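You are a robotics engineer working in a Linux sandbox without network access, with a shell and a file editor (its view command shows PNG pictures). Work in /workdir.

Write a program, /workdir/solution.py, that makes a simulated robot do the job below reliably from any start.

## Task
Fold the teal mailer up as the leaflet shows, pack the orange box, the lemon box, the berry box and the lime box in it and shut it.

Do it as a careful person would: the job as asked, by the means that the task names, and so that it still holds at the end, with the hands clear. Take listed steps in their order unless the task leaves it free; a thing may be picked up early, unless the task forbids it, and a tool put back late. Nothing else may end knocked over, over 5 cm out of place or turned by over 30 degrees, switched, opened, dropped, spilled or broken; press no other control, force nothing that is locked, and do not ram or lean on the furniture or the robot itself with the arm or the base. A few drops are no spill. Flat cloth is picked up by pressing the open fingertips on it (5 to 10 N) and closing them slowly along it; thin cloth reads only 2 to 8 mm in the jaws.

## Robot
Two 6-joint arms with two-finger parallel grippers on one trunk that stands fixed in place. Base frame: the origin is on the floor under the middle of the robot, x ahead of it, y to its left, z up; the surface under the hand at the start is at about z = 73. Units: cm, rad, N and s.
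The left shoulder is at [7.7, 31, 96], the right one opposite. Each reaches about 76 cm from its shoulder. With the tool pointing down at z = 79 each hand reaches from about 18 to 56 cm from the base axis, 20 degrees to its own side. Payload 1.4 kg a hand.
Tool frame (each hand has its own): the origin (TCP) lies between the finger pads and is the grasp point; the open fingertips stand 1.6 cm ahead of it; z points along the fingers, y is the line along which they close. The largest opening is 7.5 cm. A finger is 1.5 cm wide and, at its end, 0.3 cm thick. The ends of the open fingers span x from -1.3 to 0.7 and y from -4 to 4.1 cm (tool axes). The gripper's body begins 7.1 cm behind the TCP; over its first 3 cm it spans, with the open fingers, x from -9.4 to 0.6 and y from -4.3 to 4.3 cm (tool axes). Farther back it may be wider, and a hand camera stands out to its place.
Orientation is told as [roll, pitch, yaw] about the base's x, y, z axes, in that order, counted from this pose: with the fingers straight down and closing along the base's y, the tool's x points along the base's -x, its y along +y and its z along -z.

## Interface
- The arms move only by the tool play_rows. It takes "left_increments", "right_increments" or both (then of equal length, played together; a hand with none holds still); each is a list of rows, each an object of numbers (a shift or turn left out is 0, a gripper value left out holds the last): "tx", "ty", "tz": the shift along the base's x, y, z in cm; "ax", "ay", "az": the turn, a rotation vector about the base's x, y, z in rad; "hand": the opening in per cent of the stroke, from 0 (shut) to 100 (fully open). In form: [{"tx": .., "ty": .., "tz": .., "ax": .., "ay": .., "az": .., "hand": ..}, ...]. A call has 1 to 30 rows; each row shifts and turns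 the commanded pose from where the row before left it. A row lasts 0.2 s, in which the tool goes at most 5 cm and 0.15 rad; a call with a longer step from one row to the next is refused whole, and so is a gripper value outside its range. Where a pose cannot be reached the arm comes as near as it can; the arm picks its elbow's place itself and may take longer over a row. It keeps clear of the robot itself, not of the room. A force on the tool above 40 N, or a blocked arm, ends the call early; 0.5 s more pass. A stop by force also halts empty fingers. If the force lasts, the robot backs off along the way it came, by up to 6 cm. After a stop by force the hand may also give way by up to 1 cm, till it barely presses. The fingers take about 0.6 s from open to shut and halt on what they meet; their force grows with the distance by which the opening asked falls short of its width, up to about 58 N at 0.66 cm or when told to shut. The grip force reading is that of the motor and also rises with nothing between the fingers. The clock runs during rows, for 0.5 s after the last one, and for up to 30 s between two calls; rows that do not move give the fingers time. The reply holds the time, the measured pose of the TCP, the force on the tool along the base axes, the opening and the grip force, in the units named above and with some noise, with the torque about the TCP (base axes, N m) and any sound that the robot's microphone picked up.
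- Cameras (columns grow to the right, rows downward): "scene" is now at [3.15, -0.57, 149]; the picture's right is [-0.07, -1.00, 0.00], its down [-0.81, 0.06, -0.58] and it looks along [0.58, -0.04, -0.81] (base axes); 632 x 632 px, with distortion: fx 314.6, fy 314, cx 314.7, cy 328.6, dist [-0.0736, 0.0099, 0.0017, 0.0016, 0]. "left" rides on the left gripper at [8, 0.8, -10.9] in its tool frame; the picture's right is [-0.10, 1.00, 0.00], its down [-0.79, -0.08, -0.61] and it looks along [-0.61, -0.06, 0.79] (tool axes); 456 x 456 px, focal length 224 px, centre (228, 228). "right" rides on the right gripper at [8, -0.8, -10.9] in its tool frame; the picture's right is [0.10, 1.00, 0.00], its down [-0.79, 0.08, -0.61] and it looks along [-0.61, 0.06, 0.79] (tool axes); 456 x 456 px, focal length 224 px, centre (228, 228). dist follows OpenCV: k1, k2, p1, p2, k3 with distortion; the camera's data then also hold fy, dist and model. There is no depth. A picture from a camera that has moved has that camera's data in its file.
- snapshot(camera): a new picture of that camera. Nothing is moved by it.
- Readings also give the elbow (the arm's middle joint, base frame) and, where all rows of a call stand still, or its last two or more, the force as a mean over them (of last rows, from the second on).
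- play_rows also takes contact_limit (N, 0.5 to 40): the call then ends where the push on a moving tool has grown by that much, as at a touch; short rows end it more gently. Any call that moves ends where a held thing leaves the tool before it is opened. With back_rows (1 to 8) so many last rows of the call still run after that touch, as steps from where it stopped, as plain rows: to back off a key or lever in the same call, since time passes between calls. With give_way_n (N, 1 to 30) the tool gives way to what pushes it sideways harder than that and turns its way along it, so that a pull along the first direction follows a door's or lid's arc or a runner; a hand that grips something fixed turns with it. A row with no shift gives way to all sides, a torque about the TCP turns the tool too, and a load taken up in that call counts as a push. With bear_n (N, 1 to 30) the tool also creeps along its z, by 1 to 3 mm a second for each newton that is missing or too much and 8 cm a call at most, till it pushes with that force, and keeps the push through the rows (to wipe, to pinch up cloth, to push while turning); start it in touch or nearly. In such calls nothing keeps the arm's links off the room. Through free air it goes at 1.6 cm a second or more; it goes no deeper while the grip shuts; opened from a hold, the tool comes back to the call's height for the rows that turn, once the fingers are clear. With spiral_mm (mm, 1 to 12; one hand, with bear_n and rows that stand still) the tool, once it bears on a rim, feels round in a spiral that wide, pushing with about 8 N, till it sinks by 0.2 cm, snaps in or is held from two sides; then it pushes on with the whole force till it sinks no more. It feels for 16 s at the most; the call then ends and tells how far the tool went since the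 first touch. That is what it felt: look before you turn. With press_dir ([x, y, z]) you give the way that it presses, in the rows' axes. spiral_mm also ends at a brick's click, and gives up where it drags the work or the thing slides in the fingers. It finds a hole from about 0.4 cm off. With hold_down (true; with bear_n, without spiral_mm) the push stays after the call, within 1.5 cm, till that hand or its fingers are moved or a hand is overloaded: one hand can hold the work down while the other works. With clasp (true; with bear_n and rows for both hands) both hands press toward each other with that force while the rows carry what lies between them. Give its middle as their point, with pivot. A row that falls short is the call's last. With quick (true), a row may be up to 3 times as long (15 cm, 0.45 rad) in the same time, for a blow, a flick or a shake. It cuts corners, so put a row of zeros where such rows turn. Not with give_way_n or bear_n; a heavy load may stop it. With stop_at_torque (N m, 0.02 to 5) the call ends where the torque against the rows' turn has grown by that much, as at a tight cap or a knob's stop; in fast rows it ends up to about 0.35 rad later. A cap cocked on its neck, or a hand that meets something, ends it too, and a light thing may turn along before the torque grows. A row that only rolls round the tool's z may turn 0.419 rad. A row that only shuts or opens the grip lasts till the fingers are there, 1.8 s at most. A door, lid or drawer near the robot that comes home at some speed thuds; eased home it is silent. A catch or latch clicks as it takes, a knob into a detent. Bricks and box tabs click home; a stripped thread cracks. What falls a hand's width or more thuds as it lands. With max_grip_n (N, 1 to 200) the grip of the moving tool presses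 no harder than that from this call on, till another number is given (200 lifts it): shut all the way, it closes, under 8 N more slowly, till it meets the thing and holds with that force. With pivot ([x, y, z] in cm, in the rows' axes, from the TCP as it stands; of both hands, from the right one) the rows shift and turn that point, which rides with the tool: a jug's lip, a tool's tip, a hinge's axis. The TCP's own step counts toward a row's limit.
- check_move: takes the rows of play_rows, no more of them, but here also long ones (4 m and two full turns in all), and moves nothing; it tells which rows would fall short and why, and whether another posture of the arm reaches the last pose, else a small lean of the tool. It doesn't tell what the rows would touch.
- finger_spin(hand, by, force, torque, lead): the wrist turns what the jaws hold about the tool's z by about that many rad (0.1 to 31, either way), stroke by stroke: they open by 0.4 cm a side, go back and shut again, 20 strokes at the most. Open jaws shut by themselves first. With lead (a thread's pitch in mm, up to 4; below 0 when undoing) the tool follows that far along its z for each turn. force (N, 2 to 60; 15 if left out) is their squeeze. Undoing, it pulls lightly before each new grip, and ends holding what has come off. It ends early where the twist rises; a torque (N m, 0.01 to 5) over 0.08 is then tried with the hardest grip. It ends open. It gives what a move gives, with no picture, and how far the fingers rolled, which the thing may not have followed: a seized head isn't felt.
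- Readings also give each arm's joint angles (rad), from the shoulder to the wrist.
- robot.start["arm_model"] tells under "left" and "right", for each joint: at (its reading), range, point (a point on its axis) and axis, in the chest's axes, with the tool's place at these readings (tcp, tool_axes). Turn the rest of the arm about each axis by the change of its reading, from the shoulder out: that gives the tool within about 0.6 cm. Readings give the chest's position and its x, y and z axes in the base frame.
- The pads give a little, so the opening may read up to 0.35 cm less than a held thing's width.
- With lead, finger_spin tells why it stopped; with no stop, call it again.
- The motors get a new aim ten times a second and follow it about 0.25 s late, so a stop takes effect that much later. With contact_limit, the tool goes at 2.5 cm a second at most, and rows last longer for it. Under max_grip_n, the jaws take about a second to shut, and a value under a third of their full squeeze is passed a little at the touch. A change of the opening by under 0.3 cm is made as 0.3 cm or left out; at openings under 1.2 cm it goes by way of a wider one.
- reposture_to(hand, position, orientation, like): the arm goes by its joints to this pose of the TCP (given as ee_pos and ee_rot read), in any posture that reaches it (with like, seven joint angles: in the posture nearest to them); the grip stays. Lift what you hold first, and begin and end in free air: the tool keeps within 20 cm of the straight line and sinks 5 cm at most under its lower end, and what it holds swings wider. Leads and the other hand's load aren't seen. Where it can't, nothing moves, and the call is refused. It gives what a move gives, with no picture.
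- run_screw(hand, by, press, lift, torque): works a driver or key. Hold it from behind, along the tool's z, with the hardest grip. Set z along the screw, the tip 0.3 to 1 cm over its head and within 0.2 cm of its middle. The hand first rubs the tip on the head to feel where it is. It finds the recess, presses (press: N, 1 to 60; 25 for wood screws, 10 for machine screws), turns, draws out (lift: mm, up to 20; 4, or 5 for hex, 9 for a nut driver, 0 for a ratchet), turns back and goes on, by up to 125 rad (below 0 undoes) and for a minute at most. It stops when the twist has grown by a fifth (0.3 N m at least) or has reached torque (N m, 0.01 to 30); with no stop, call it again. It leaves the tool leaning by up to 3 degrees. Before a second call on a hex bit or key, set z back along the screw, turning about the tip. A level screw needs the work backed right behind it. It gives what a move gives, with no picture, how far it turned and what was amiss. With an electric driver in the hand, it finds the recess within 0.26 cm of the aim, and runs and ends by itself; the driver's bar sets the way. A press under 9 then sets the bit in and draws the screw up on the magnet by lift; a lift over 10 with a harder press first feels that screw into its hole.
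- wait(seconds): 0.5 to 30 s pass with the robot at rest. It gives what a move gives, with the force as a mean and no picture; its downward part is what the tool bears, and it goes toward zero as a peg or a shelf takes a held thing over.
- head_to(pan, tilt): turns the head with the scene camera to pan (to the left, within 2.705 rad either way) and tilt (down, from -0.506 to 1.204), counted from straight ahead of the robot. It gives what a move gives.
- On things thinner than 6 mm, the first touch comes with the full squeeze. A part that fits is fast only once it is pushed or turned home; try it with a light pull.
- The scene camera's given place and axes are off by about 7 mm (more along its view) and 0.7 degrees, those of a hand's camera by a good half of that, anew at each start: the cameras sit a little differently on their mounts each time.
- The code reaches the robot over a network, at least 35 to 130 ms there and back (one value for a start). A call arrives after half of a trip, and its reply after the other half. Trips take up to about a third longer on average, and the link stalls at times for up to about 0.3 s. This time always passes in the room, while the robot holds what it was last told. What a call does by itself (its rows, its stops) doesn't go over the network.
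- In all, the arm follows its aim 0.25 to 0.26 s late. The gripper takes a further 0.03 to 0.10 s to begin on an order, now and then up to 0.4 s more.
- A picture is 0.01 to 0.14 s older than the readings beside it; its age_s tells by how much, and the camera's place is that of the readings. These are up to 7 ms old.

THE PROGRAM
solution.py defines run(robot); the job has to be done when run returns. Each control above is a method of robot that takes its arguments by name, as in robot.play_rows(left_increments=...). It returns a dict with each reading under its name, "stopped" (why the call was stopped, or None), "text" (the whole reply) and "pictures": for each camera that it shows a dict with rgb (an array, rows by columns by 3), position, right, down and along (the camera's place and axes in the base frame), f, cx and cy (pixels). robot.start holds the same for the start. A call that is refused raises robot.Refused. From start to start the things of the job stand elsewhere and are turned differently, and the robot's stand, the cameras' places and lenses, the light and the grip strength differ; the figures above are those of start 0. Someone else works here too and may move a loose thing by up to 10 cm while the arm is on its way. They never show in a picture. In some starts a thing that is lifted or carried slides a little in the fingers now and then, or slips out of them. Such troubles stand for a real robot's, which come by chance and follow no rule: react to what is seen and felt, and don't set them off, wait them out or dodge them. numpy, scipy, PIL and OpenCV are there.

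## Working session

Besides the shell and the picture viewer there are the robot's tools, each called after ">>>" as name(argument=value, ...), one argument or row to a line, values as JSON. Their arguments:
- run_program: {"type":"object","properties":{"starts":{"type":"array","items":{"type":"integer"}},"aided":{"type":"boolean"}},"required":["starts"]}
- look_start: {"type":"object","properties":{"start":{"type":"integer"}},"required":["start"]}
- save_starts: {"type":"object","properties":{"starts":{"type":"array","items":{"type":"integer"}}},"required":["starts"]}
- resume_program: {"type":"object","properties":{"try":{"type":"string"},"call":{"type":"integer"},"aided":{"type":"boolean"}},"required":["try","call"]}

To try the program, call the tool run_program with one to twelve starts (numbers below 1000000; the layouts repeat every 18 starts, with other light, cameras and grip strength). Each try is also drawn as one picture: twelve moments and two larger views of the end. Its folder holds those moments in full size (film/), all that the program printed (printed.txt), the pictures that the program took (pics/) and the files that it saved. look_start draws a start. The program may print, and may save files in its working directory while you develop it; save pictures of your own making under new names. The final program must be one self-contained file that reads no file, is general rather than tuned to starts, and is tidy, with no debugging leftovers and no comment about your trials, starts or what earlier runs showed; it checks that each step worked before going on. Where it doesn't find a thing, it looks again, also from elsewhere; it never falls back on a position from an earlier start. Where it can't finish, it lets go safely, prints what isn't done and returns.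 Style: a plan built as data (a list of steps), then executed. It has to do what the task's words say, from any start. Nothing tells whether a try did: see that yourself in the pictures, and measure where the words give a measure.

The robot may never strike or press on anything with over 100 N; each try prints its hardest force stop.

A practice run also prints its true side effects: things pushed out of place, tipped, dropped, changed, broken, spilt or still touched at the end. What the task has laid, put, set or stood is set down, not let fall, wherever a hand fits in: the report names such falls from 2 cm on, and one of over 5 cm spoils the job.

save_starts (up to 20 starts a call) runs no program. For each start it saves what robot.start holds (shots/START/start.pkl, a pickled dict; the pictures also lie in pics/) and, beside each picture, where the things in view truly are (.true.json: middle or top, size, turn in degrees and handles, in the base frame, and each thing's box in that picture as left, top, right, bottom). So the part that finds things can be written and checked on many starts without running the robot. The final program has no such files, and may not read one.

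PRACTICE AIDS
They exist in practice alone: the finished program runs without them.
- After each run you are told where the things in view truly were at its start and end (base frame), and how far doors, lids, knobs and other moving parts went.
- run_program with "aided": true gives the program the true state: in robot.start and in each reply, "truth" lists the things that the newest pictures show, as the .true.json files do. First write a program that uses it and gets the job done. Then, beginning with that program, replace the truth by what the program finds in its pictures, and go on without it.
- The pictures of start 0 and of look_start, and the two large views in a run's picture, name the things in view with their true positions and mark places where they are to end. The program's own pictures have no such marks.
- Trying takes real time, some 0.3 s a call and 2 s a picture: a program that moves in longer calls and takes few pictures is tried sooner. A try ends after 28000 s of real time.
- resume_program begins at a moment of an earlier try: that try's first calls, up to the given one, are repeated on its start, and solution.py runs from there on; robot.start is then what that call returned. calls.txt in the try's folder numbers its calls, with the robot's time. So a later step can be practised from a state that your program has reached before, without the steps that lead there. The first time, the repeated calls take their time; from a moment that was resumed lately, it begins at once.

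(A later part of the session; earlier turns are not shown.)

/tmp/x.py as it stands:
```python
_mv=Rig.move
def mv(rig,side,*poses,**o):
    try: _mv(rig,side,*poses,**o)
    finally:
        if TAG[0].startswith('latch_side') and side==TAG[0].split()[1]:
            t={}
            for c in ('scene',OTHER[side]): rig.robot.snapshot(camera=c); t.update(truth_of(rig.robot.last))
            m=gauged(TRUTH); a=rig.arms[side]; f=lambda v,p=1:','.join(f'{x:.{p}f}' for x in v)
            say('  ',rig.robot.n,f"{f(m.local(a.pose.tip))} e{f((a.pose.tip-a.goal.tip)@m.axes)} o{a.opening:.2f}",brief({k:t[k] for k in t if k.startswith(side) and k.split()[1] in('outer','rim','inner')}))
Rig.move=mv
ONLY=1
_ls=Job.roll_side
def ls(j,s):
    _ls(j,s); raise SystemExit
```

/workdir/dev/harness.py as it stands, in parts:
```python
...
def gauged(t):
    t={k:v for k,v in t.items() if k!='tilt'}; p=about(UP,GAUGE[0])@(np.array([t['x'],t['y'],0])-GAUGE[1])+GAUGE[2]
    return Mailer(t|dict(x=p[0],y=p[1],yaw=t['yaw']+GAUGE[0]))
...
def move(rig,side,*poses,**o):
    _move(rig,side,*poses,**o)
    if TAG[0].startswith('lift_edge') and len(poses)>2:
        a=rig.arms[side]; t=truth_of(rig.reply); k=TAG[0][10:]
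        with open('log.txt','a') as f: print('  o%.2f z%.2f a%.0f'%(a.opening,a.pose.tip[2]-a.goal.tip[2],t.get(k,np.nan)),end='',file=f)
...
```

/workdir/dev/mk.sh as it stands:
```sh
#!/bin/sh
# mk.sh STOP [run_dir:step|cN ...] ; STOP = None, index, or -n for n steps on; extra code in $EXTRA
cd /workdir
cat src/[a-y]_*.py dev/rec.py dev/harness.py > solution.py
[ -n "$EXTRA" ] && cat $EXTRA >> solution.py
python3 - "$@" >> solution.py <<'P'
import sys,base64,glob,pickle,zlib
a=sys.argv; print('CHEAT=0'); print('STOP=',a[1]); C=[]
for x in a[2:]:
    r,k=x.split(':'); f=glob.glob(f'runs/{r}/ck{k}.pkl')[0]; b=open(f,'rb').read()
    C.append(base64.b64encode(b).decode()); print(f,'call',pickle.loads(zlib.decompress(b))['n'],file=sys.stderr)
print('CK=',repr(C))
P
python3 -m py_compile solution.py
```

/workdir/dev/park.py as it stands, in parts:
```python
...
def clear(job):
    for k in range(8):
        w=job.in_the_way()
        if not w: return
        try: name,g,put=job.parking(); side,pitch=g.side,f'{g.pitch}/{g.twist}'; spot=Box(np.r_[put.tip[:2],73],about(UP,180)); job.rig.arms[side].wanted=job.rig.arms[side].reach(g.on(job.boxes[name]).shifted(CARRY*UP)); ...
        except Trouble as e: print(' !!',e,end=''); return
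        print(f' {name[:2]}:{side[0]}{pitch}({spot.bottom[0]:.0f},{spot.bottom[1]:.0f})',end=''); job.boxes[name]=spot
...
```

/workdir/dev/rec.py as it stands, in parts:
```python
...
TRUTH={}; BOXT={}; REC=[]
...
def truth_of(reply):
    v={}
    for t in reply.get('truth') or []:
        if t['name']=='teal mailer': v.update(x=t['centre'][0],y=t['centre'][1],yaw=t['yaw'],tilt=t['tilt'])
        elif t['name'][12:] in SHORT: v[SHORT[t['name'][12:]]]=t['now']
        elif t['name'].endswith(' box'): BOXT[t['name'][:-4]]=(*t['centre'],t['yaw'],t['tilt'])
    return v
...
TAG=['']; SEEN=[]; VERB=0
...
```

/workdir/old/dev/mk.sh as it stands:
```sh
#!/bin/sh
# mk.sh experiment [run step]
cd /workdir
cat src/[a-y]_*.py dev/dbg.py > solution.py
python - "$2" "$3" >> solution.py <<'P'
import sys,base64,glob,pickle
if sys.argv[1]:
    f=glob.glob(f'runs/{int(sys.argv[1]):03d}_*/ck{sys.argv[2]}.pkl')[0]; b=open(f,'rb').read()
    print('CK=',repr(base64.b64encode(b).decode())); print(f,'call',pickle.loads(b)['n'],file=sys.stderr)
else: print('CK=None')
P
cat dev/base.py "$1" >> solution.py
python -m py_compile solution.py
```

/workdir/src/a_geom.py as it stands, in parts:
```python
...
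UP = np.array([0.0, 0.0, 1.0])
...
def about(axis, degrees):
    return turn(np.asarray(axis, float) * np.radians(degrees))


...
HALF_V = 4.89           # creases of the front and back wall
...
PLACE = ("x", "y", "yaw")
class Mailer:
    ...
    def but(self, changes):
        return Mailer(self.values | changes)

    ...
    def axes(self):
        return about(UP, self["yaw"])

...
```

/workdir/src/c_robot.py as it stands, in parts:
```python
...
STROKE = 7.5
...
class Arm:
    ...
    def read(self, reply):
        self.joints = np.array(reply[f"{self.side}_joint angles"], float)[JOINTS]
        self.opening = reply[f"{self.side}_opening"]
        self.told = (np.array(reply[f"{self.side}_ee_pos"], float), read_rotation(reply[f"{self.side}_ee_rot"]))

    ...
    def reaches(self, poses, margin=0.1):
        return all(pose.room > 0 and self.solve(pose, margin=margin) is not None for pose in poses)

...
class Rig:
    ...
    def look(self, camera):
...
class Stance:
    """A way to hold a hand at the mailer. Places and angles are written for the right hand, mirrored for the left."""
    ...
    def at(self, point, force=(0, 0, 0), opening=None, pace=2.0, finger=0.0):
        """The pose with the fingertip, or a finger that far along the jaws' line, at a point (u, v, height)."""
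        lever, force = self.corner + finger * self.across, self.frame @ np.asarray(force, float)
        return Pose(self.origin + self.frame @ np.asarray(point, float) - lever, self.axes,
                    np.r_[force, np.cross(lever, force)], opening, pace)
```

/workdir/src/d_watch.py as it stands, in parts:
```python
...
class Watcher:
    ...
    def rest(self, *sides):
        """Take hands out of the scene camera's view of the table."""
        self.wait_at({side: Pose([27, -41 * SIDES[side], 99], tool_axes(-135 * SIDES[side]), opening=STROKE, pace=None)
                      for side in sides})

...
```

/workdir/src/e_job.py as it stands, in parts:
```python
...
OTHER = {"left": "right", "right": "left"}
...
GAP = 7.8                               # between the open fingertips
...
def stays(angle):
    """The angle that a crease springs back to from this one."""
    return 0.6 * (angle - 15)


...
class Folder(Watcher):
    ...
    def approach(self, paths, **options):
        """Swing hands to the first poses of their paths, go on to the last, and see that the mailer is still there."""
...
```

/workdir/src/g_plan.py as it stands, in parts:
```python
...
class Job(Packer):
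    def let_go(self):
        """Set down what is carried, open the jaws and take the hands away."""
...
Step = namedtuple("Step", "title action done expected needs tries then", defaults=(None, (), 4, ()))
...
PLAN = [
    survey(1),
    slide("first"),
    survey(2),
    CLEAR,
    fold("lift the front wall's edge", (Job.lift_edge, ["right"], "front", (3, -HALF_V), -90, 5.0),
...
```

```bash
cd /workdir; echo ==== 70;  grep -A90 "== 15" runs/163_start70/log.txt | cut -c1-240; for s in 59 62 68; do echo ==== $s;  sed -n '/== 13/,/== 15/p' runs/163_start$s/log.txt | cut -c1-200; done
```

```text
==== 70
== 15 c621
[c621 t1178] park
     -> front=90 lbe=90 lo=90 lr=90 li=90 lw=-1 ERR 
[c639 t1212] pack orange
     -> lw=1 yaw=-92 ERR tuck+4
     row [-4.8] true [-4.9  0.1  1.1  6.   0. ]
== 16 c671
[c671 t1256] slide upright
     -> x=41.6 y=-5.2 yaw=-89 ERR tuck+4 yaw+1.2
[c688 t1278] pack lemon
     -> tuck=2 ERR 
     row [-5.  -1.6] true [-5.2  0.   1.1  3.   0. ] [-1.7  0.4  1.1  0.   0. ]
== 17 c715
[c715 t1317] pack berry
     ->  ERR 
     row [-5.1 -1.7  1.4] true [-5.3  0.   1.1  2.   0. ] [-1.9  0.4  1.1 -1.   0. ] [ 1.3  0.4  1.1 -1.   0. ]
== 18 c743
[c743 t1359] pack lime
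     -> lw=4 x=42.3 y=-4.2 ERR 
     row [-5.8 -2.5  0.5  5.3] true [-5.7  0.2  1.1  0.   0. ] [-2.5  0.5  1.1  0.   0. ] [0.7 0.6 1.1 0.  0. ] [5.4 0.6 1.1 1.  0. ]
== 19 c766
[c766 t1396] close_row
     !! c783 a pose was out of reach out of reach, approached as far as the arm can: row 4 (row 4: the arm would meet the other arm; short by 1.2 cm and 0.0 rad)
     -> lw=2 y=1.4 yaw=-98 ERR 
     row [-5.2 -1.1  2.   6. ] true [-5.3 -0.4  1.1 -3.   0. ] [-1.1  0.2  1.1 -2.   0. ] [ 2.2  0.5  1.1 -2.   0. ] [6.1 0.7 1.1 1.  0. ]
[c791 t1432] close_row
     !! c807 a pose was out of reach out of reach, approached as far as the arm can: row 2 (row 2: the arm would meet the other arm; short by 0.3 cm and 0.0 rad)
     -> y=-7.4 yaw=-80 ERR 
     row [-5.7 -2.1  1.2  5.8] true [-5.8 -0.3  1.1 -3.   0. ] [-2.2  0.4  1.1  0.   0. ] [1.2 0.6 1.1 1.  0. ] [5.8 0.8 1.1 0.  0. ]
[c815 t1466] close_row
     ->  ERR 
     row [-5.1 -1.8  1.2  5.8] true [-5.1 -0.   1.1 -1.   0. ] [-1.9  0.3  1.1 -1.   0. ] [ 1.4  0.5  1.1 -1.   0. ] [5.8 0.7 1.1 1.  0. ]
== 20 c838
[c838 t1501] slide upright
     -> x=41.9 y=-5.0 yaw=-90 ERR 
[c853 t1519] crease_wing left
     -> lid=2 tuck=0 lw=94 y=-5.4 ERR lw+4
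== 21 c885
[c885 t1585] crease_wing right
     -> lid=3 rw=78 y=-4.4 yaw=-88 ERR lw+5 rw-5 yaw+1.1
[c915 t1650] crease_wing right
     -> lid=2 rw=89 y=-4.1 ERR rw-4
== 22 c933
[c933 t1690] crease_tuck
     -> lid=-10 tuck=74 lw=89 rw=84 x=42.6 y=-3.6 ERR rw+6
== 23 c954
[c954 t1740] slide upright
     -> tuck=72 lw=92 rw=81 x=41.6 y=-4.9 yaw=-89 ERR 
[c967 t1758] lower_lid
     -> lid=39 tuck=69 lw=94 rw=89 x=42.0 yaw=-88 ERR lw+4
== 24 c983
[c983 t1791] tuck_in
     -> lid=78 tuck=93 lw=77 ERR tuck-7 lw-13
== 25 c1017
[c1017 t1843] press_lid
     -> lid=78 tuck=94 ERR tuck-7 lw-13 rw-4
[c1030 t1864] press_lid
     -> lid=78 tuck=94 ERR tuck-6 lw-14 rw-6
[c1042 t1885] press_lid
     -> lid=78 tuck=94 ERR tuck-6 lw-12 rw-10
[c1055 t1907] press_lid
     -> lid=80 tuck=94 lw=74 rw=79 ERR tuck-6 lw-16 rw-29
FAILED 25 could not press the lid shut
==== 59
== 13 c411
[c411 t810] lift_edge right inner
  o7.45 z-0.44 a0  o6.54 z-0.47 a0  o6.50 z-0.64 a7  o6.16 z-0.58 a13  o5.21 z-0.70 a22  o7.45 z0.08 a10     -> tuck=5 lr=1 li=2 lw=-0 rr=6 ri=6 y=1.8 ERR rr+6 ri-4
[c427 t842] right_walls
     -> front=88 back=84 ERR rfe+4 rr+6 ri-4
[c454 t892] latch_side right
     STOP 480 stopped in row 7 (right hand): the arm was blocked; the comm ([41.28, -5.86, 74.79], [1.6, 0.8, -0.1], 0.65)
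     heard 480 click
     STOP 482 stopped in row 5 (left hand): the force on the tool passed i ([41.27, -5.79, 75.0], [0.0, -0.8, -0.2], 2.43)
     !! c483 a move was cut short: stopped in row 5 (left hand): the forc 
     -> front=90 back=87 tuck=2 lbe=84 rbe=93 ro=85 rr=87 ri=87 ERR ro-5 rr-4
[c491 t957] right_walls
     -> front=93 back=91 lw=1 rbe=91 ERR ro-5
[c521 t1009] latch_side right
     STOP 546 stopped in row 5 (right hand): the force on the tool passed  ([41.62, -5.72, 74.84], [-0.3, 0.6, 0.1], 0.65)
     -> lfe=88 lbe=80 ro=84 rr=87 ri=87 ERR ro-6 rr-5
[c572 t1088] right_walls
     -> front=92 back=91 tuck=2 ERR ro-6
[c602 t1140] latch_side right
     -> lbe=83 lw=-1 rbe=90 ro=86 rr=88 ri=88 x=43.2 ERR lfe-5 rr-7 ri+4
== 14 c647
[c647 t1216] slide upright
     -> lfe=84 lbe=79 ro=90 rr=90 ri=90 x=41.7 y=1.8 yaw=-90 ERR lfe-7
[c663 t1237] lift_edge left inner
  o7.49 z-0.34 a0  o6.84 z-0.34 a0  o6.57 z-0.70 a10  o6.19 z-0.56 a16     left-tool 673 stopped in row 4 (left hand): 
     !! c673 a move was cut short: stopped in row 4 (left hand): the held 
     -> tuck=2 lfe=82 lr=6 li=6 lw=1 rw=2 ERR lfe-9 lr+6 li-5
[c680 t1266] lift_edge left inner
  o7.49 z-0.31 a10  o6.73 z-0.31 a11  o6.65 z-0.64 a20  o6.08 z-0.35 a30  o5.02 z-0.46 a35  o7.49 z0.26 a14     -> lfe=84 lbe=82 lr=8 li=8 ERR lfe-7 lr+8 li-6
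[c698 t1298] latch_side left
     STOP 725 stopped in row 7 (left hand): the arm was blocked; the comma ([40.82, 10.9, 74.26], [1.3, -0.4, -0.4], 0.65)
     heard 725 click
     -> tuck=-0 lfe=90 lbe=91 lo=84 lr=89 li=89 x=42.4 ERR lo-6 lr-7 li+5
== 15 c736
==== 62
== 13 c421
[c421 t881] lift_edge right inner
  o7.45 z-0.43 a0  o6.95 z-0.44 a0  o6.73 z-0.61 a9  o6.38 z-0.52 a15  o5.24 z-0.63 a23  o7.49 z0.13 a12     -> front=85 back=84 lid=0 tuck=-2 lbe=87 rbe=90 rr=5 ri=6 x=41.7 y=2.8 yaw=-86 ERR lbe+5 rr
[c437 t913] right_walls
     -> front=88 back=86 rbe=93 ERR rr+6 ri-6
[c465 t965] latch_side right
     heard 491 click
     -> back=88 lbe=82 ro=86 rr=89 ri=89 ERR rr-6
== 14 c499
[c499 t1028] slide upright
     -> lbe=80 rbe=90 ro=90 rw=-1 x=41.5 y=1.8 yaw=-90 ERR 
[c510 t1045] lift_edge left inner
  o7.45 z-0.30 a1  o6.80 z-0.30 a1  o6.73 z-0.54 a8  o6.42 z-0.38 a14  o5.51 z-0.49 a19  o7.49 z0.17 a9     -> front=90 tuck=1 lbe=83 lr=6 li=6 rw=1 y=1.4 ERR lr+6
[c526 t1076] latch_side left
     STOP 554 stopped in row 7 (left hand): the arm was blocked; the comma ([41.11, 9.92, 74.39], [0.8, -0.8, 0.2], 0.65)
     heard 554 click
     STOP 556 stopped in row 6 (right hand): the force on the tool passed  ([41.17, 9.81, 74.58], [0.9, -0.3, 0.3], 2.43)
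     !! c557 a move was cut short: stopped in row 6 (right hand): the for 
     -> front=92 lid=3 lbe=91 lo=85 lr=88 li=88 lw=1 rw=-1 y=1.0 ERR lfe+5 lo-4 lr-5
[c565 t1144] latch_side left
     STOP 588 stopped in row 7 (left hand): the arm was blocked; the comma ([41.02, 9.46, 74.43], [0.7, -1.3, -0.6], 0.65)
     STOP 594 stopped in row 7 (left hand): the arm was blocked; the comma ([41.17, 9.49, 74.43], [0.8, 0.2, 0.3], 0.65)
     -> front=94 lo=85 lr=89 li=89 rw=2 ERR lo-5 lr-6
[c610 t1223] latch_side left
     STOP 636 stopped in row 7 (left hand): the arm was blocked; the comma ([41.39, 9.58, 74.42], [1.5, -1.0, 0.6], 0.65)
     -> lbe=93 lo=85 lr=85 li=89 lw=5 ERR lo-4 lr-10 li+5 lw+5
== 15 c661
==== 68
== 13 c297
[c297 t645] lift_edge right inner
  o7.49 z-0.41 a0  o6.79 z-0.44 a0  o6.75 z-0.59 a8  o6.47 z-0.54 a15     left-tool 309 stopped in row 4 (right hand):
     !! c309 a move was cut short: stopped in row 4 (right hand): the hel 
     -> back=85 lid=-0 tuck=2 rr=4 ri=4 x=42.1 y=2.5 ERR ri-4
[c316 t676] lift_edge right inner
  o7.49 z-0.38 a8  o6.83 z-0.42 a8  o6.75 z-0.55 a17  o6.47 z-0.52 a25  o5.60 z-0.53 a37  o7.49 z0.20 a18     -> lfe=89 rbe=88 rr=9 ri=9 ERR rr+8 ri-8
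[c334 t709] right_walls
     -> front=94 back=87 rfe=83 ERR rfe-5 rr+8 ri-8
[c362 t761] latch_side right
     heard 390 click
     -> back=89 lfe=81 rfe=86 rbe=83 ro=91 rr=87 ri=87 ERR lfe-10
== 14 c398
[c398 t825] lift_edge left inner
  o7.46 z-0.21 a0  o6.72 z-0.29 a0  o6.51 z-0.56 a10  o6.40 z-0.42 a16     left-tool 410 stopped in row 4 (left hand): 
     !! c410 a move was cut short: stopped in row 4 (left hand): the held 
     -> lid=0 tuck=1 lbe=86 lr=4 li=4 rfe=90 rbe=90 rr=90 ri=90 y=1.8 ERR lfe-9 lr+5 li-6
[c417 t857] lift_edge left inner
  o7.46 z-0.28 a10  o6.79 z-0.23 a10  o6.51 z-0.49 a23  o6.16 z-0.25 a32  o5.46 z-0.41 a37  o7.46 z0.37 a18     -> lfe=89 lbe=83 lr=10 li=10 lw=0 ERR lr+9 li-8
[c435 t890] latch_side left
     STOP 464 stopped in row 7 (left hand): the arm was blocked; the comma ([41.81, 10.58, 74.06], [0.0, 0.0, 0.3], 0.63)
     heard 464 click
     STOP 466 stopped in row 5 (right hand): the force on the tool passed  ([41.83, 10.47, 74.24], [0.1, -1.1, 0.2], 2.42)
     !! c467 a move was cut short: stopped in row 5 (right hand): the for 
     -> lid=2 tuck=-1 lfe=92 lbe=93 lo=88 lr=89 li=89 ERR lr-6 li+4
[c475 t958] latch_side left
     STOP 495 stopped in row 7 (left hand): the arm was blocked; the comma ([41.91, 10.38, 73.95], [0.3, -0.5, -0.4], 0.63)
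     -> tuck=1 lfe=94 lo=86 lr=89 li=89 ERR lr-6
[c530 t1044] latch_side left
     STOP 550 stopped in row 7 (left hand): the arm was blocked; the comma ([42.13, 10.57, 73.91], [-0.3, -1.6, -0.1], 0.63)
     STOP 574 stopped in row 5 (left hand): the force on the tool passed i ([41.94, 10.63, 73.92], [0.0, -0.4, 1.0], 0.66)
     -> lo=85 lr=88 li=88 ERR lo-4 lr-7 li+4
== 15 c585
```

```bash
cd /workdir; cat dev/harness.py | head -120; cat dev/rec.py | head -60; cat > /tmp/st.py <<'EOF'
import re,glob
for r in sorted(glob.glob('runs/1[56][236]_start*')):
    try: t=open(r+'/log.txt').read()
    except: continue
    out=[]
    for m in re.finditer(r'lift_edge front\n  (o.*)',t):
        v=re.findall(r'o([\d.]+) z(\S+) a(-?\d+)',m.group(1))
        if len(v)>2: out.append(f"{v[1][0]}{'*' if int(v[2][2])-int(v[0][2])>5 else ' '}{v[-1][2]:>2}")
    pre=t.split('lift_edge front')[0]
    g=lambda k:(re.findall(rf' {k}=(\S+)',pre) or ['?'])[-1]
    s=int(r.split('start')[1])
    print(r[5:],'L%2d'%(s%18),g('x'),g('y'),g('yaw'),' | '.join(out))
EOF
python3 /tmp/st.py
```

```text
import sys
GAUGE=[0,np.zeros(3),np.zeros(3)]
def gauged(t):
    t={k:v for k,v in t.items() if k!='tilt'}; p=about(UP,GAUGE[0])@(np.array([t['x'],t['y'],0])-GAUGE[1])+GAUGE[2]
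    return Mailer(t|dict(x=p[0],y=p[1],yaw=t['yaw']+GAUGE[0]))
_calibrate=calibrate
def calibrate(rig,sightings):
    m,mi=_calibrate(rig,sightings)
    if TRUTH:
        GAUGE[:]=wrap(m['yaw']-TRUTH['yaw']),np.array([TRUTH['x'],TRUTH['y'],0]),np.array([m['x'],m['y'],0])
    say('cal',[(len(k),round(float(np.median(abs(k))),2)) if len(k) else 0 for k in mi],np.round(GAUGE[0],1),(GAUGE[2]-GAUGE[1]).round(1))
    return m,mi
def say(*a):
    with open('log.txt','a') as f: print(*a,file=f)
_fit=globals().get('fit_mailer'); LAST={}
def fit_mailer(views,mailer,expected,fixed):
    with open('see.pkl','ab') as f: pickle.dump(dict(n=ROBOT[0].n,tag=TAG[0],before=mailer.values,expected=expected,fixed=fixed,truth=gauged(TRUTH).values if TRUTH else None),f)
    m=gauged(TRUTH) if CHEAT else _fit(views,mailer,expected,fixed)
    ch={k:v for k,v in m.values.items() if abs(v-LAST.get(k,0))>(0.3 if k in 'xy' else 1.5) or k in expected}; LAST.update(m.values)
    s=' '.join(f'{ab(k)}={x:.{1 if k in "xy" else 0}f}' for k,x in ch.items())
    if TRUTH and not CHEAT:
        FRESH={k for f in SEEN[-3:] for k in f}
        t=gauged(TRUTH); s+=' ERR '+' '.join(f'{ab(k)}{wrap(m[k]-x):+.{1 if k in ("x","y","yaw") else 0}f}' for k,x in t.values.items() if k in FRESH and k not in fixed and abs(wrap(m[k]-x))>(0.25 if k in 'xy' else 1 if k=='yaw' else 4))
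    say('     ->',s); return m
def flat(o):
    if type(o).__name__ in('Job','Rig','Arm','Chain','Mailer','Pose','Table'): return ('@',type(o).__name__,{k:flat(v) if k!='sightings' else [0]*len(v) for k,v in o.__dict__.items() if k not in('robot','reply','scene','failed')})
    if type(o).__name__=='Box': return ('#',*o)
    if isinstance(o,dict): return {k:flat(v) for k,v in o.items()}
    if isinstance(o,list): return [flat(v) for v in o]
    return o
def unflat(o):
    if isinstance(o,tuple) and o and isinstance(o[0],str) and o[0]=='#': return Box(*o[1:])
    if isinstance(o,tuple) and len(o)==3 and isinstance(o[0],str) and o[0]=='@':
        x=object.__new__(globals()[o[1]]); x.__dict__.update({k:unflat(v) for k,v in o[2].items()})
        if o[1]=='Arm': x.limits=x.chain.limits.copy(); x.limits[2,0]=LEAST_ELBOW
        return x
    if isinstance(o,dict): return {k:unflat(v) for k,v in o.items()}
    if isinstance(o,list): return [unflat(v) for v in o]
    return o
ROBOT=[None]; SUM=[]; K=[0]; ONLY=None
def save(job,name):
    import zlib
    open(f'ck{name}.pkl','wb').write(zlib.compress(pickle.dumps(dict(n=ROBOT[0].n,k=K[0],job=flat(job),gauge=GAUGE,truth=TRUTH,boxt=BOXT))))
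def _wrap(name):
    f=getattr(Job,name)
    def g(job,*a):
        TAG[0]=' '.join([name,*[x for x in a if isinstance(x,str)]]); SUM.append(TAG[0])
        say(f"[c{ROBOT[0].n} t{job.rig.reply['time_s']:.0f}]",TAG[0]); save(job,f'c{ROBOT[0].n}')
        try: return f(job,*a)
        except Exception as e:
            t=ROBOT[0].last['text'] if hasattr(ROBOT[0],'last') else ''; i=t.find('out of reach')
            say('     !!',f'c{ROBOT[0].n}',str(e)[:60],t[i:i+200].split('\n')[0] if i>=0 else ''); raise
    g.__name__=name; return g
_li=Job.look_inside
def li(job):
    _li(job); m=Mailer({k:TRUTH[k] for k in PLACE}) if TRUTH else None
    say('     row',np.round(job.row,1),'true',*[np.r_[m.local(b[:3]),wrap(b[3]-m['yaw']-90,180),b[4]].round(1) for b in BOXT.values() if abs(m.local(b[:3])[0])<9] if m else '')
_move=Rig.move
def move(rig,side,*poses,**o):
    _move(rig,side,*poses,**o)
    if TAG[0].startswith('lift_edge') and len(poses)>2:
        a=rig.arms[side]; t=truth_of(rig.reply); k=TAG[0][10:]
        with open('log.txt','a') as f: print('  o%.2f z%.2f a%.0f'%(a.opening,a.pose.tip[2]-a.goal.tip[2],t.get(k,np.nan)),end='',file=f)
Rig.move=move
_done={}
def _patch(step):
    act,*a=step.action
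    return step._replace(action=(_done.setdefault(act.__name__,_wrap(act.__name__)),*a),needs=tuple(map(_patch,step.needs)),then=tuple(li if f is _li else f for f in step.then))
def run(robot):
    import zlib,collections
    global STOP
    cks=[pickle.loads(zlib.decompress(base64.b64decode(c))) for c in CK]
    ck=min(cks,key=lambda c:sum(abs(a.joints-np.array(robot.start[h+'_joint angles'])[JOINTS]).sum() for h,a in unflat(c['job']).rig.arms.items())) if CK else None
    if ck and STOP and STOP<0: STOP=ck['k']-STOP
    robot=ROBOT[0]=Counting(robot,ck['n'] if ck else 0); first=0
    if ck:
        job=unflat(ck['job']); job.rig.robot=robot; job.__dict__.setdefault('clicked',set(job.latched)); job.holder=None; job.failed=Counter(); job.__dict__.setdefault('row',[]); job.packed=tuple(job.packed); job.__dict__.setdefault('rubbed',set()); job.__dict__.setdefault('lifted',set()); [a.__dict__.setdefault('aim_known',True) for a in job.rig.arms.values()]; job.rig.reply=robot.start; first=ck['k']; GAUGE[:]=ck['gauge']; TRUTH.update(ck['truth']); BOXT.update(ck['boxt']); job.scene=job.rig.look('scene')
    else: job=Job(robot)
    t0=time.process_time()
    for k,step in list(enumerate(PLAN))[first:STOP]:
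        K[0]=k; save(job,k)
        if ONLY is not None and k==first: step=step._replace(needs=(),tries=ONLY) if ONLY>0 else step._replace(tries=-ONLY)
        say(f'== {k} c{robot.n}')
        try: carry_out(job,_patch(step))
        except (Trouble,robot.Refused) as e:
            print('FAILED',k,e); say('FAILED',k,e); break
    else:
        k=len(PLAN[:STOP]); open(f'ck{k}.pkl','wb').write(zlib.compress(pickle.dumps(dict(n=robot.n,k=k,job=flat(job),gauge=GAUGE,truth=TRUTH,boxt=BOXT)))); print('DONE',k)
    try: job.rest(*SIDES)
    except Trouble: t=robot.last['text']; print('REST',t[t.find('out of reach'):][:300])
    print('c',robot.n,'cpu %.0f'%(time.process_time()-t0),{k:n for k,n in collections.Counter(SUM).items() if n>1})


import pickle, time, base64
TRUTH={}; BOXT={}; REC=[]
SHORT={'front wall':'front','back wall':'back','lid':'lid','tuck flap':'tuck'}
for _s in SIDES:
    SHORT.update({f'{_s} front ear':f'{_s} front ear',f'{_s} back ear':f'{_s} back ear',f'{_s} outer wall':f'{_s} outer',f'{_s} wall top':f'{_s} rim',f'{_s} inner wall':f'{_s} inner',f'{_s} lid wing':f'{_s} wing'})
def truth_of(reply):
    v={}
    for t in reply.get('truth') or []:
        if t['name']=='teal mailer': v.update(x=t['centre'][0],y=t['centre'][1],yaw=t['yaw'],tilt=t['tilt'])
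        elif t['name'][12:] in SHORT: v[SHORT[t['name'][12:]]]=t['now']
        elif t['name'].endswith(' box'): BOXT[t['name'][:-4]]=(*t['centre'],t['yaw'],t['tilt'])
    return v
def ab(k): return ''.join(w[0] for w in k.split()) if ' ' in k else k
def brief(v): return ' '.join(f'{ab(k)}={x:.{1 if k in "xy" else 0}f}' for k,x in v.items() if abs(x)>=2 or k=='y')
class Counting:
    def __init__(s,robot,n): s.robot,s.n,s.start,s.Refused=robot,n,robot.start,robot.Refused
    def __getattr__(s,k):
        f=getattr(s.robot,k)
        def g(**kw):
            s.n+=1; r=f(**kw); TRUTH.update(truth_of(r)); s.last=r
            if r.get('stopped') and 'left the tool' not in r['stopped']: say('     STOP',s.n,r['text'][r['text'].find('out of reach'):][:170] if 'reach' in r['stopped'] else r['stopped'][:60],*[(r[h+'_ee_pos'],r[h+'_contact_force'],r[h+'_opening']) for h in SIDES if h+'_increments' in kw])
            elif r.get('stopped'): say('     left-tool',s.n,r['stopped'][:30]) if not VERB else say(r['text'])
            if r.get('heard'): say('     heard',s.n,r['heard'])
            return r
        return g
TAG=['']; SEEN=[]; VERB=0
_look=Rig.look
def look(self,camera):
    v=_look(self,camera); p=self.robot.last['pictures'][camera]
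    SEEN.append(list(truth_of(self.robot.last)))
    with open('rec.pkl','ab') as f:
        pickle.dump(dict(tag=TAG[0],n=self.robot.n,camera=camera,pic={k:x for k,x in p.items() if k!='rgb'},png=cv2.imencode('.png',p['rgb'])[1],joints=v.joints,told=v.told,
            position=v.position,axes=v.axes,truth=dict(TRUTH),seen=list(truth_of(self.robot.last)),boxes=dict(BOXT),errors=self.errors,
            tool={h:(a.pose.tip,a.pose.axes,a.opening) for h,a in self.arms.items()}),f)
    return v
Rig.look=look
152_start29 L11 ? ? ? 
152_start30 L12 35.5 -0.3 -93 6.80* 3 | 6.69*22
152_start31 L13 32.5 2.2 -57 
152_start36 L 0 35.5 -1.2 -93 6.37  1 | 6.21* 8 | 6.68*33 | 6.16*16
152_start37 L 1 43.7 -0.3 -94 6.43* 0 | 6.50* 1 | 6.74  2 | 6.56*11
152_start38 L 2 36.7 1.5 -91 6.58* 0 | 6.82* 1 | 6.77*15 | 7.06*21
152_start39 L 3 40.5 1.9 -93 6.86* 0 | 6.69  0 | 7.05  1 | 6.73* 8 | 6.46*17
152_start40 L 4 42.4 2.0 -92 6.44* 2 | 6.51*16
152_start41 L 5 37.5 1.7 -91 6.52  0 | 6.57* 1 | 6.50*15 | 6.80*25
152_start42 L 6 32.4 -1.1 -61 
152_start43 L 7 34.8 -4.6 -93 6.46  0 | 6.78* 0 | 6.94* 1 | 6.78*14 | 6.85*26
152_start44 L 8 35.0 2.2 -93 6.49* 1 | 6.71* 8 | 6.84*19
153_start38 L 2 42.4 2.0 -87 
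156_start29 L11 31.0 -5.3 -60 6.92* 5 | 6.19*11 | 6.46*14
156_start31 L13 32.2 2.2 -59 
156_start42 L 6 34.3 -1.0 -56 6.68* 0 | 6.57  1 | 6.19  1 | 6.47* 1 | 6.14  2 | 6.75*13
156_start45 L 9 33.0 -0.7 -63 6.83  0 | 6.40  0 | 6.75  0 | 6.67* 4 | 6.51*18
156_start46 L10 36.6 -4.9 -90 6.40* 2 | 6.42*11 | 6.47*17
156_start50 L14 35.3 2.2 -92 6.76* 4 | 6.70*20
156_start51 L15 36.6 1.3 272 6.51* 3 | 6.51*11 | 6.54*21
156_start52 L16 35.5 -4.6 -90 6.77  0 | 6.85* 2 | 6.71*19
162_start29 L11 31.3 -5.0 -62 6.42* 2 | 7.14*16
162_start31 L13 33.5 2.0 -57 6.68* 0 | 6.76  0 | 6.43  0 | 6.43  2 | 6.78*17
162_start47 L11 32.4 -4.8 -57 6.52  0 | 6.41  0 | 6.59* 0 | 6.08  1 | 6.41*12 | 6.44*21
162_start49 L13 32.8 2.1 -58 6.53  0 | 6.45  1 | 6.42  0 | 6.42* 8 | 6.50*19
162_start53 L17 35.5 -4.8 -89 6.76  1 | 6.78* 8 | 6.83*14 | 6.28*18
162_start54 L 0 35.3 -1.1 -92 6.40* 1 | 6.48* 2 | 6.48*12
162_start55 L 1 41.3 -1.7 -91 6.73* 1 | 6.49* 5 | 6.83*22
162_start56 L 2 37.9 3.3 -94 6.47* 0 | 6.79* 0 | 6.67* 4 | 6.83*12 | 6.40*21
162_start57 L 3 42.7 2.0 -88 6.65* 0 | 6.46* 0 | 6.54* 0 | 6.46* 1 | 6.50  1 | 6.42* 7 | 6.54*15
162_start58 L 4 41.5 2.3 -88 6.50* 0 | 6.58* 5 | 6.80*21
163_start59 L 5 35.7 1.8 -89 6.54* 0 | 6.38  0 | 6.42  0 | 6.35* 1 | 6.76* 4 | 6.54*10 | 6.42*17
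163_start60 L 6 35.0 -0.7 -58 5.08  0 | 6.24  0 | 6.38  0 | 6.72  1 | 6.36* 0 | 6.47  2 | 6.40* 8 | 6.34*21
163_start61 L 7 35.3 -4.5 -93 6.47  0 | 6.40  0 | 6.44* 0 | 6.47* 5 | 6.36*11 | 6.40*14
163_start62 L 8 34.7 1.8 -91 6.80  0 | 6.57* 0 | 6.57* 0 | 6.92* 3 | 6.73*12 | 6.80*16
163_start63 L 9 34.5 -0.9 -58 6.41  0 | 4.64  0 | 6.46  0 | 6.37  0 | 6.43  0 | 6.35  0 | 6.10  0 | 6.06  0 | 6.23  0 | 6.06  0 | 6.07  0 | 6.43  0 | 6.12  0 | 6.22  1
163_start64 L10 36.6 -5.0 -90 6.87* 4 | 7.28*24
163_start65 L11 31.4 -5.3 -62 6.02  0 | 6.39  0 | 6.05  0 | 6.12  0 | 6.70  0 | 6.12  0
163_start66 L12 35.5 -1.3 -90 6.52* 0 | 6.58* 4 | 6.53*12 | 6.49*20
163_start67 L13 32.2 2.0 -56 6.35  1 | 6.07* 0 | 6.21  0 | 6.21  1 | 6.67*20
163_start68 L14 35.1 1.6 -89 6.68* 2 | 6.93*20
163_start69 L15 36.5 2.0 270 7.00* 7 | 6.89*23
163_start70 L16 35.5 -4.6 -90 6.76  0 | 6.54* 0 | 6.57* 0 | 6.73* 1 | 7.11*12 | 6.76*19
```

```bash
cd /workdir; cat > dev/xlift.py <<'EOF'

def xlift(self, share=0.3, tilt=1.2, grip=9, press=14, least=8, target=16, dipto=28, pace=2.0, gain=1.0, u=3, step=3.0, top=21, keep=0.0, gap0=GAP-0.8):
    panel,crease,way,length='front',(u,-HALF_V),-90,5.0
    rig, first = self.rig, np.clip(truth_of(self.rig.reply).get('front',TRUTH['front']), 0, 15)
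    out, gap = about(UP, way)[:, 0], gap0
    behind = gap - length * np.cos(np.radians(first))
    anchor, rate = np.r_[crease, 0.1] - behind * out, gain*length / (length + behind)
    def pose(roll, gap, force, share=0.0, opening=None, lift=0.0, pace=2.0):
        along = np.cos(np.radians(roll - tilt)) * out + np.sin(np.radians(roll - tilt)) * UP
        dip = max(pitch, np.interp(roll, (5, 25), (0, dipto)))
        stance = Stance(self.mailer, "right", 0 if way % 180 else -90, dip, roll - tilt, way)
        return stance.at(anchor + lift * UP + share * gap * along, -force * UP, opening, pace, out.sum() * gap * (share - 0.5))
    side='right'
    for room, pitch in itertools.product((1.2, 0.6, 0), range(least, 44, 4)):
        arm, poses = rig.arms[side], [pose(roll, GAP, 0, lift=lift) for roll, lift in ((0, 0), (0, 6), (15, 4), (30, 0))]
        if poses[0].room > room and arm.reaches(poses, 0.2): break
    else: return 'unreachable'
    log=[f'p{pitch}']
    def note():
        t=truth_of(rig.reply); m=self.mailer; ax=arm.pose.axes
        rl=np.degrees(np.arcsin(ax[2,1]*np.sign(ax[:,1]@(m.axes@out))))
        log.append('o%.2f r%.1f a%.0f'%(arm.opening,rl,t.get('front',np.nan)))
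    self.rest(OTHER[side])
    self.approach({side: [pose(0, GAP, 0, opening=STROKE, lift=6), pose(0, GAP, 0, lift=0.7)]}, max_grip_n=grip)
    rig.move(side, pose(0, GAP, 2, 0.5, pace=0.3), pose(0, GAP, press / 2, share), pose(0, GAP, press, share)); note()
    rig.move(side, *[pose(0, gap, press, share, gap - 2.8)] * 7); note()
    A=np.arange(first + step, target + 1, step)
    for angles in np.array_split(A, max(1,round((target-first)/15))):
        path = []
        for angle in angles:
            roll = rate * (angle - first)
            gap = behind * np.cos(np.radians(roll)) + length * np.cos(np.radians(angle - roll))
            path.append(pose(roll, gap, min(press + roll, top), keep, gap - 2.8))
        try: rig.move(side, *path, holding=True)
        except Trouble as e: log.append('T'); self.let_go(); return ' | '.join(log)
        note()
        if arm.opening < gap - 2.2: break
    roll = min(roll, rate * max(stays(target) - first, 0))
    rig.move(side, pose(roll, gap, press), pose(roll, GAP, 6, 0, STROKE), pose(roll, GAP, 3), pose(roll, GAP, 0, lift=0.5),
             pose(roll, GAP, 0, lift=4), pose(0, GAP, 0, lift=6)); note()
    self.touching.clear()
    return ' | '.join(log)
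def xrun(job):
    TAG[0]='x'
    for v in VARIANTS:
        try: r=xlift(job,**v)
        except Trouble as e: r=str(e)[:50]; job.let_go()
        print(v,r,flush=True)
        job.rig.robot.snapshot(camera='scene'); g=gauged(TRUTH); job.mailer=job.mailer.but({k:g[k] for k in (*PLACE,'front')}); job.rest('right'); job.scene=job.rig.look('scene')
        if g['front']>6: break
PLAN[4]=Step('x',(xrun,),lambda job,t:t>0)
EOF
cat dev/xlift.py > /tmp/x.py; cat >> /tmp/x.py <<'EOF'
VARIANTS=[{},dict(share=0.55),dict(share=0.8),dict(tilt=3),dict(grip=5),dict(grip=14),dict(least=32),dict(gain=0.6),dict(share=0.55,grip=14),dict(share=0.55,grip=5),dict(share=0.55,least=32),dict(share=0.55,step=1.5),dict(press=8),dict(press=20,share=0.4)]
EOF
EXTRA=/tmp/x.py sh dev/mk.sh -1 163_start63:c105
```

```text
runs/163_start63/ckc105.pkl call 105
```

>>> resume_program(
  try="163_start63",
  call=105,
  aided=true,
)

```text
start 63: the program crashed; ended at 201 s after 1 calls; force stops 0; side effects: none; picture: runs/164_start63/film.png
truly, at the start (base frame, cm): teal mailer middle [28.0, -2.5, 73.1], turned -90.0 degrees; orange box middle [39.0, 30.8, 73.9], turned 124.0 degrees; teal mailer inside top [28.4, -2.5, 73.2], turned -90.0 degrees; lemon box middle [38.3, -18.2, 73.9], turned -162.0 degrees; berry box middle [50.4, 26.1, 73.9], turned -176.0 degrees; lime box middle [52.3, -29.6, 73.9], turned 120.0 degrees; teal mailer right back ear middle [35.2, -12.6, 73.1], turned to 0.0 degrees (shut 90.0, open 0.0); teal mailer right wall top middle [28.0, -16.0, 73.1], turned to -0.0 degrees (shut 90.0, open 0.0); teal mailer right lid wing middle [42.9, -11.8, 73.1], turned to 0.0 degrees (shut 90.0, open 0.0); teal mailer right inner wall middle [28.0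, -18.7, 73.1], turned to -0.0 degrees (shut 90.0, open 0.0); teal mailer right outer wall middle [28.0, -13.3, 73.1], turned to -0.0 degrees (shut 90.0, open 0.0); teal mailer back wall middle [35.4, -2.5, 73.1], turned to -0.0 degrees (shut 90.0, open 0.0); teal mailer lid middle [42.7, -2.5, 73.1], turned to -0.0 degrees (shut 90.0, open 0.0); teal mailer right front ear middle [20.8, -12.6, 73.1], turned to -0.0 degrees (shut 90.0, open 0.0); mill crank middle [39.0, 50.3, 76.1], turned -90.0 degrees; teal mailer tuck flap middle [49.7, -2.5, 73.1], turned to -0.0 degrees (shut 90.0, open 0.0)
truly, at the end (base frame, cm): teal mailer middle [35.1, -1.4, 73.1], turned -59.0 degrees; orange box middle [39.0, 30.8, 73.9], turned 124.0 degrees; teal mailer inside top [35.5, -1.1, 73.2], turned -59.0 degrees; lemon box middle [38.1, -30.2, 73.9], turned 180.0 degrees; berry box middle [50.4, 26.1, 73.9], turned -176.0 degrees; lime box middle [38.0, -37.2, 73.9], turned 180.0 degrees; cracked liner middle [39.5, -49.0, 81.7], turned 90.0 degrees; flask cup middle [37.5, -65.0, 89.6], turned -90.0 degrees; mill crank middle [39.0, 50.3, 76.1], turned -90.0 degrees; domed thumb nut middle [45.0, 47.0, 75.0], turned 90.0 degrees; ring burr middle [33.5, 58.5, 74.3], turned -120.0 degrees; parts board middle [45.0, 50.0, 74.1], turned -90.0 degrees; mill spindle middle [51.0, 53.5, 80.0], turned 90.0 degrees; setting wheel middle [45.0, 53.3, 74.4], turned 90.0 degrees; flask casing middle [37.5, -65.0, 80.5], turned -90.0 degrees; cone burr middle [51.0, 47.0, 75.1], turned 90.0 degrees
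truly, parts that move: teal mailer right back ear turns from 90 (shut) to 0 (open) degrees: 0 at the start, 0 to 0.1 on the way, 0.1 at the end; teal mailer right wall top turns from 90 (shut) to 0 (open) degrees: -0 at the start, -0 to 0.4 on the way, 0.4 at the end; teal mailer right lid wing turns from 90 (shut) to 0 (open) degrees: 0 at the start, 0 to 0.1 on the way, 0.1 at the end; teal mailer right inner wall turns from 90 (shut) to 0 (open) degrees: -0 at the start, -0 to 0.1 on the way, 0.1 at the end; teal mailer right outer wall turns from 90 (shut) to 0 (open) degrees: -0 at the start, -0 to 0.1 on the way, -0 at the end; teal mailer back wall turns from 90 (shut) to 0 (open) degrees: -0 at the start, -0 to -0 on the way, -0 at the end; teal mailer lid turns from 90 (shut) to 0 (open) degrees: -0 at the start, -0 to -0 on the way, 0 at the end; teal mailer right front ear turns from 90 (shut) to 0 (open) degrees: -0 at the start, -0 to 0.1 on the way, 0.1 at the end
Traceback (most recent call last):
  File "solution.py", line 2127, in run
    try: carry_out(job,_patch(step))
                       ~~~~~~^^^^^^
  File "solution.py", line 2111, in _patch
    return step._replace(action=(_done.setdefault(act.__name__,_wrap(act.__name__)),*a),needs=tuple(map(_patch,step.needs)),then=tuple(li if f is _li else f for f in step.then))
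                                                               ~~~~~^^^^^^^^^^^^^^
  File "solution.py", line 2088, in _wrap
    f=getattr(Job,name)
AttributeError: type object 'Job' has no attribute 'xrun'
```

```bash
cd /workdir; sed -i 's/^PLAN\[4\]=/Job.xrun=xrun\nPLAN[4]=/' dev/xlift.py /tmp/x.py; EXTRA=/tmp/x.py sh dev/mk.sh -1 163_start63:c105
```

```text
runs/163_start63/ckc105.pkl call 105
```

>>> resume_program(
  try="163_start63",
  call=105,
  aided=true,
)

```text
start 63: the program ran to its end; ended at 446 s after 182 calls; force stops 1, the hardest at 40 N; side effects: none; picture: runs/165_start63/film.png
truly, at the start (base frame, cm): teal mailer middle [28.0, -2.5, 73.1], turned -90.0 degrees; orange box middle [39.0, 30.8, 73.9], turned 124.0 degrees; teal mailer inside top [28.4, -2.5, 73.2], turned -90.0 degrees; lemon box middle [38.3, -18.2, 73.9], turned -162.0 degrees; berry box middle [50.4, 26.1, 73.9], turned -176.0 degrees; lime box middle [52.3, -29.6, 73.9], turned 120.0 degrees; teal mailer right back ear middle [35.2, -12.6, 73.1], turned to 0.0 degrees (shut 90.0, open 0.0); teal mailer right wall top middle [28.0, -16.0, 73.1], turned to -0.0 degrees (shut 90.0, open 0.0); teal mailer right lid wing middle [42.9, -11.8, 73.1], turned to 0.0 degrees (shut 90.0, open 0.0); teal mailer right inner wall middle [28.0, -18.7, 73.1], turned to -0.0 degrees (shut 90.0, open 0.0); teal mailer right outer wall middle [28.0, -13.3, 73.1], turned to -0.0 degrees (shut 90.0, open 0.0); teal mailer back wall middle [35.4, -2.5, 73.1], turned to -0.0 degrees (shut 90.0, open 0.0); teal mailer lid middle [42.7, -2.5, 73.1], turned to -0.0 degrees (shut 90.0, open 0.0); teal mailer right front ear middle [20.8, -12.6, 73.1], turned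 to -0.0 degrees (shut 90.0, open 0.0); mill crank middle [39.0, 50.3, 76.1], turned -90.0 degrees; teal mailer tuck flap middle [49.7, -2.5, 73.1], turned to -0.0 degrees (shut 90.0, open 0.0)
truly, at the end (base frame, cm): teal mailer middle [34.7, -1.5, 73.1], turned -60.0 degrees; orange box middle [39.0, 30.8, 73.9], turned 124.0 degrees; teal mailer inside top [35.1, -1.3, 73.2], turned -60.0 degrees; lemon box middle [38.1, -30.2, 73.9], turned 180.0 degrees; berry box middle [50.4, 26.1, 73.9], turned -176.0 degrees; lime box middle [38.0, -37.2, 73.9], turned 180.0 degrees; cracked liner middle [39.5, -49.0, 81.7], turned 90.0 degrees; flask cup middle [37.5, -65.0, 89.6], turned -90.0 degrees; mill crank middle [39.0, 50.3, 76.1], turned -90.0 degrees; domed thumb nut middle [45.0, 47.0, 75.0], turned 90.0 degrees; ring burr middle [33.5, 58.5, 74.3], turned -120.0 degrees; parts board middle [45.0, 50.0, 74.1], turned -90.0 degrees; mill spindle middle [51.0, 53.5, 80.0], turned 90.0 degrees; setting wheel middle [45.0, 53.3, 74.4], turned 90.0 degrees; flask casing middle [37.5, -65.0, 80.5], turned -90.0 degrees; cone burr middle [51.0, 47.0, 75.1], turned 90.0 degrees
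truly, parts that move: teal mailer right back ear turns from 90 (shut) to 0 (open) degrees: 0 at the start, 0 to 0.2 on the way, 0.2 at the end; teal mailer right wall top turns from 90 (shut) to 0 (open) degrees: -0 at the start, -0 to 0.4 on the way, 0.4 at the end; teal mailer right lid wing turns from 90 (shut) to 0 (open) degrees: 0 at the start, 0 to 0 on the way, 0 at the end; teal mailer right inner wall turns from 90 (shut) to 0 (open) degrees: -0 at the start, -0 to 0.1 on the way, 0.1 at the end; teal mailer right outer wall turns from 90 (shut) to 0 (open) degrees: -0 at the start, -0 to 0.3 on the way, 0.2 at the end; teal mailer back wall turns from 90 (shut) to 0 (open) degrees: -0 at the start, -0.3 to 0.1 on the way, -0 at the end; teal mailer lid turns from 90 (shut) to 0 (open) degrees: -0 at the start, -0 to -0 on the way, -0 at the end; teal mailer right front ear turns from 90 (shut) to 0 (open) degrees: -0 at the start, -0 to 0.3 on the way, 0.3 at the end
{} p8 | o7.49 r-0.2 a0 | o6.13 r0.6 a1 | o4.10 r9.9 a0 | o7.50 r-1.5 a0
{'share': 0.55} p8 | o7.48 r-0.2 a0 | o4.69 r0.2 a0 | o4.15 r11.1 a0 | o7.46 r-1.1 a0
{'share': 0.8} p8 | o7.44 r-0.3 a0 | o6.31 r-0.1 a0 | o4.31 r10.0 a0 | o7.46 r-1.5 a0
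{'tilt': 3} p12 | o7.44 r-2.7 a0 | o6.02 r-0.9 a0 | o5.99 r9.9 a13 | o7.50 r-3.9 a1
{'grip': 5} p12 | o7.49 r-0.5 a1 | o6.37 r0.1 a1 | o5.89 r11.5 a15 | o7.50 r-1.7 a2
{'grip': 14} p12 | o7.49 r-0.4 a2 | o5.58 r0.7 a3 | o5.26 r12.0 a15 | o7.50 r-1.5 a2
{'least': 32} p32 | o7.48 r-0.2 a2 | o6.44 r0.5 a3 | o6.38 r9.6 a14 | o7.50 r-1.3 a2
{'gain': 0.6} p12 | o7.49 r-0.4 a2 | o6.14 r0.4 a2 | o6.12 r5.9 a9 | o7.50 r-1.8 a3
{'share': 0.55, 'grip': 14} p16 | o7.49 r-0.6 a3 | o5.92 r0.6 a4 | o5.62 r9.3 a13 | o7.50 r-1.9 a2
{'share': 0.55, 'grip': 5} p16 | o7.48 r-0.6 a2 | o6.35 r-0.3 a2 | o6.30 r9.0 a14 | o7.46 r-1.8 a2
{'share': 0.55, 'least': 32} p32 | o7.44 r-0.4 a2 | o6.36 r0.3 a3 | o6.31 r8.9 a14 | o7.50 r-1.9 a3
{'share': 0.55, 'step': 1.5} p16 | o7.48 r-0.4 a3 | o6.07 r0.0 a2 | o6.02 r10.2 a15 | o7.50 r-1.6 a3
{'press': 8} p20 | o7.50 r-0.4 a3 | o4.28 r1.3 a4 | o4.06 r10.0 a0 | o7.46 r-1.9 a0
{'press': 20, 'share': 0.4} a move was cut short: stopped in row 2 (right hand
DONE 5
c 287 cpu 5 {}
```

```bash
cd /workdir; cat dev/xlift.py > /tmp/x.py; cat >> /tmp/x.py <<'EOF'
VARIANTS=[dict(share=0.45,grip=6,least=32,target=45)]*4
EOF
L=""; for s in 63 65 59 60 61 70; do c=$(grep -m1 "lift_edge front" runs/163_start$s/log.txt | sed 's/\[c\([0-9]*\).*/\1/'); L="$L 163_start$s:c$c"; done; echo $L > /tmp/L; EXTRA=/tmp/x.py sh dev/mk.sh -1 $L
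```

```text
runs/163_start63/ckc105.pkl call 105
runs/163_start65/ckc120.pkl call 120
runs/163_start59/ckc97.pkl call 97
runs/163_start60/ckc199.pkl call 199
runs/163_start61/ckc115.pkl call 115
runs/163_start70/ckc94.pkl call 94
```

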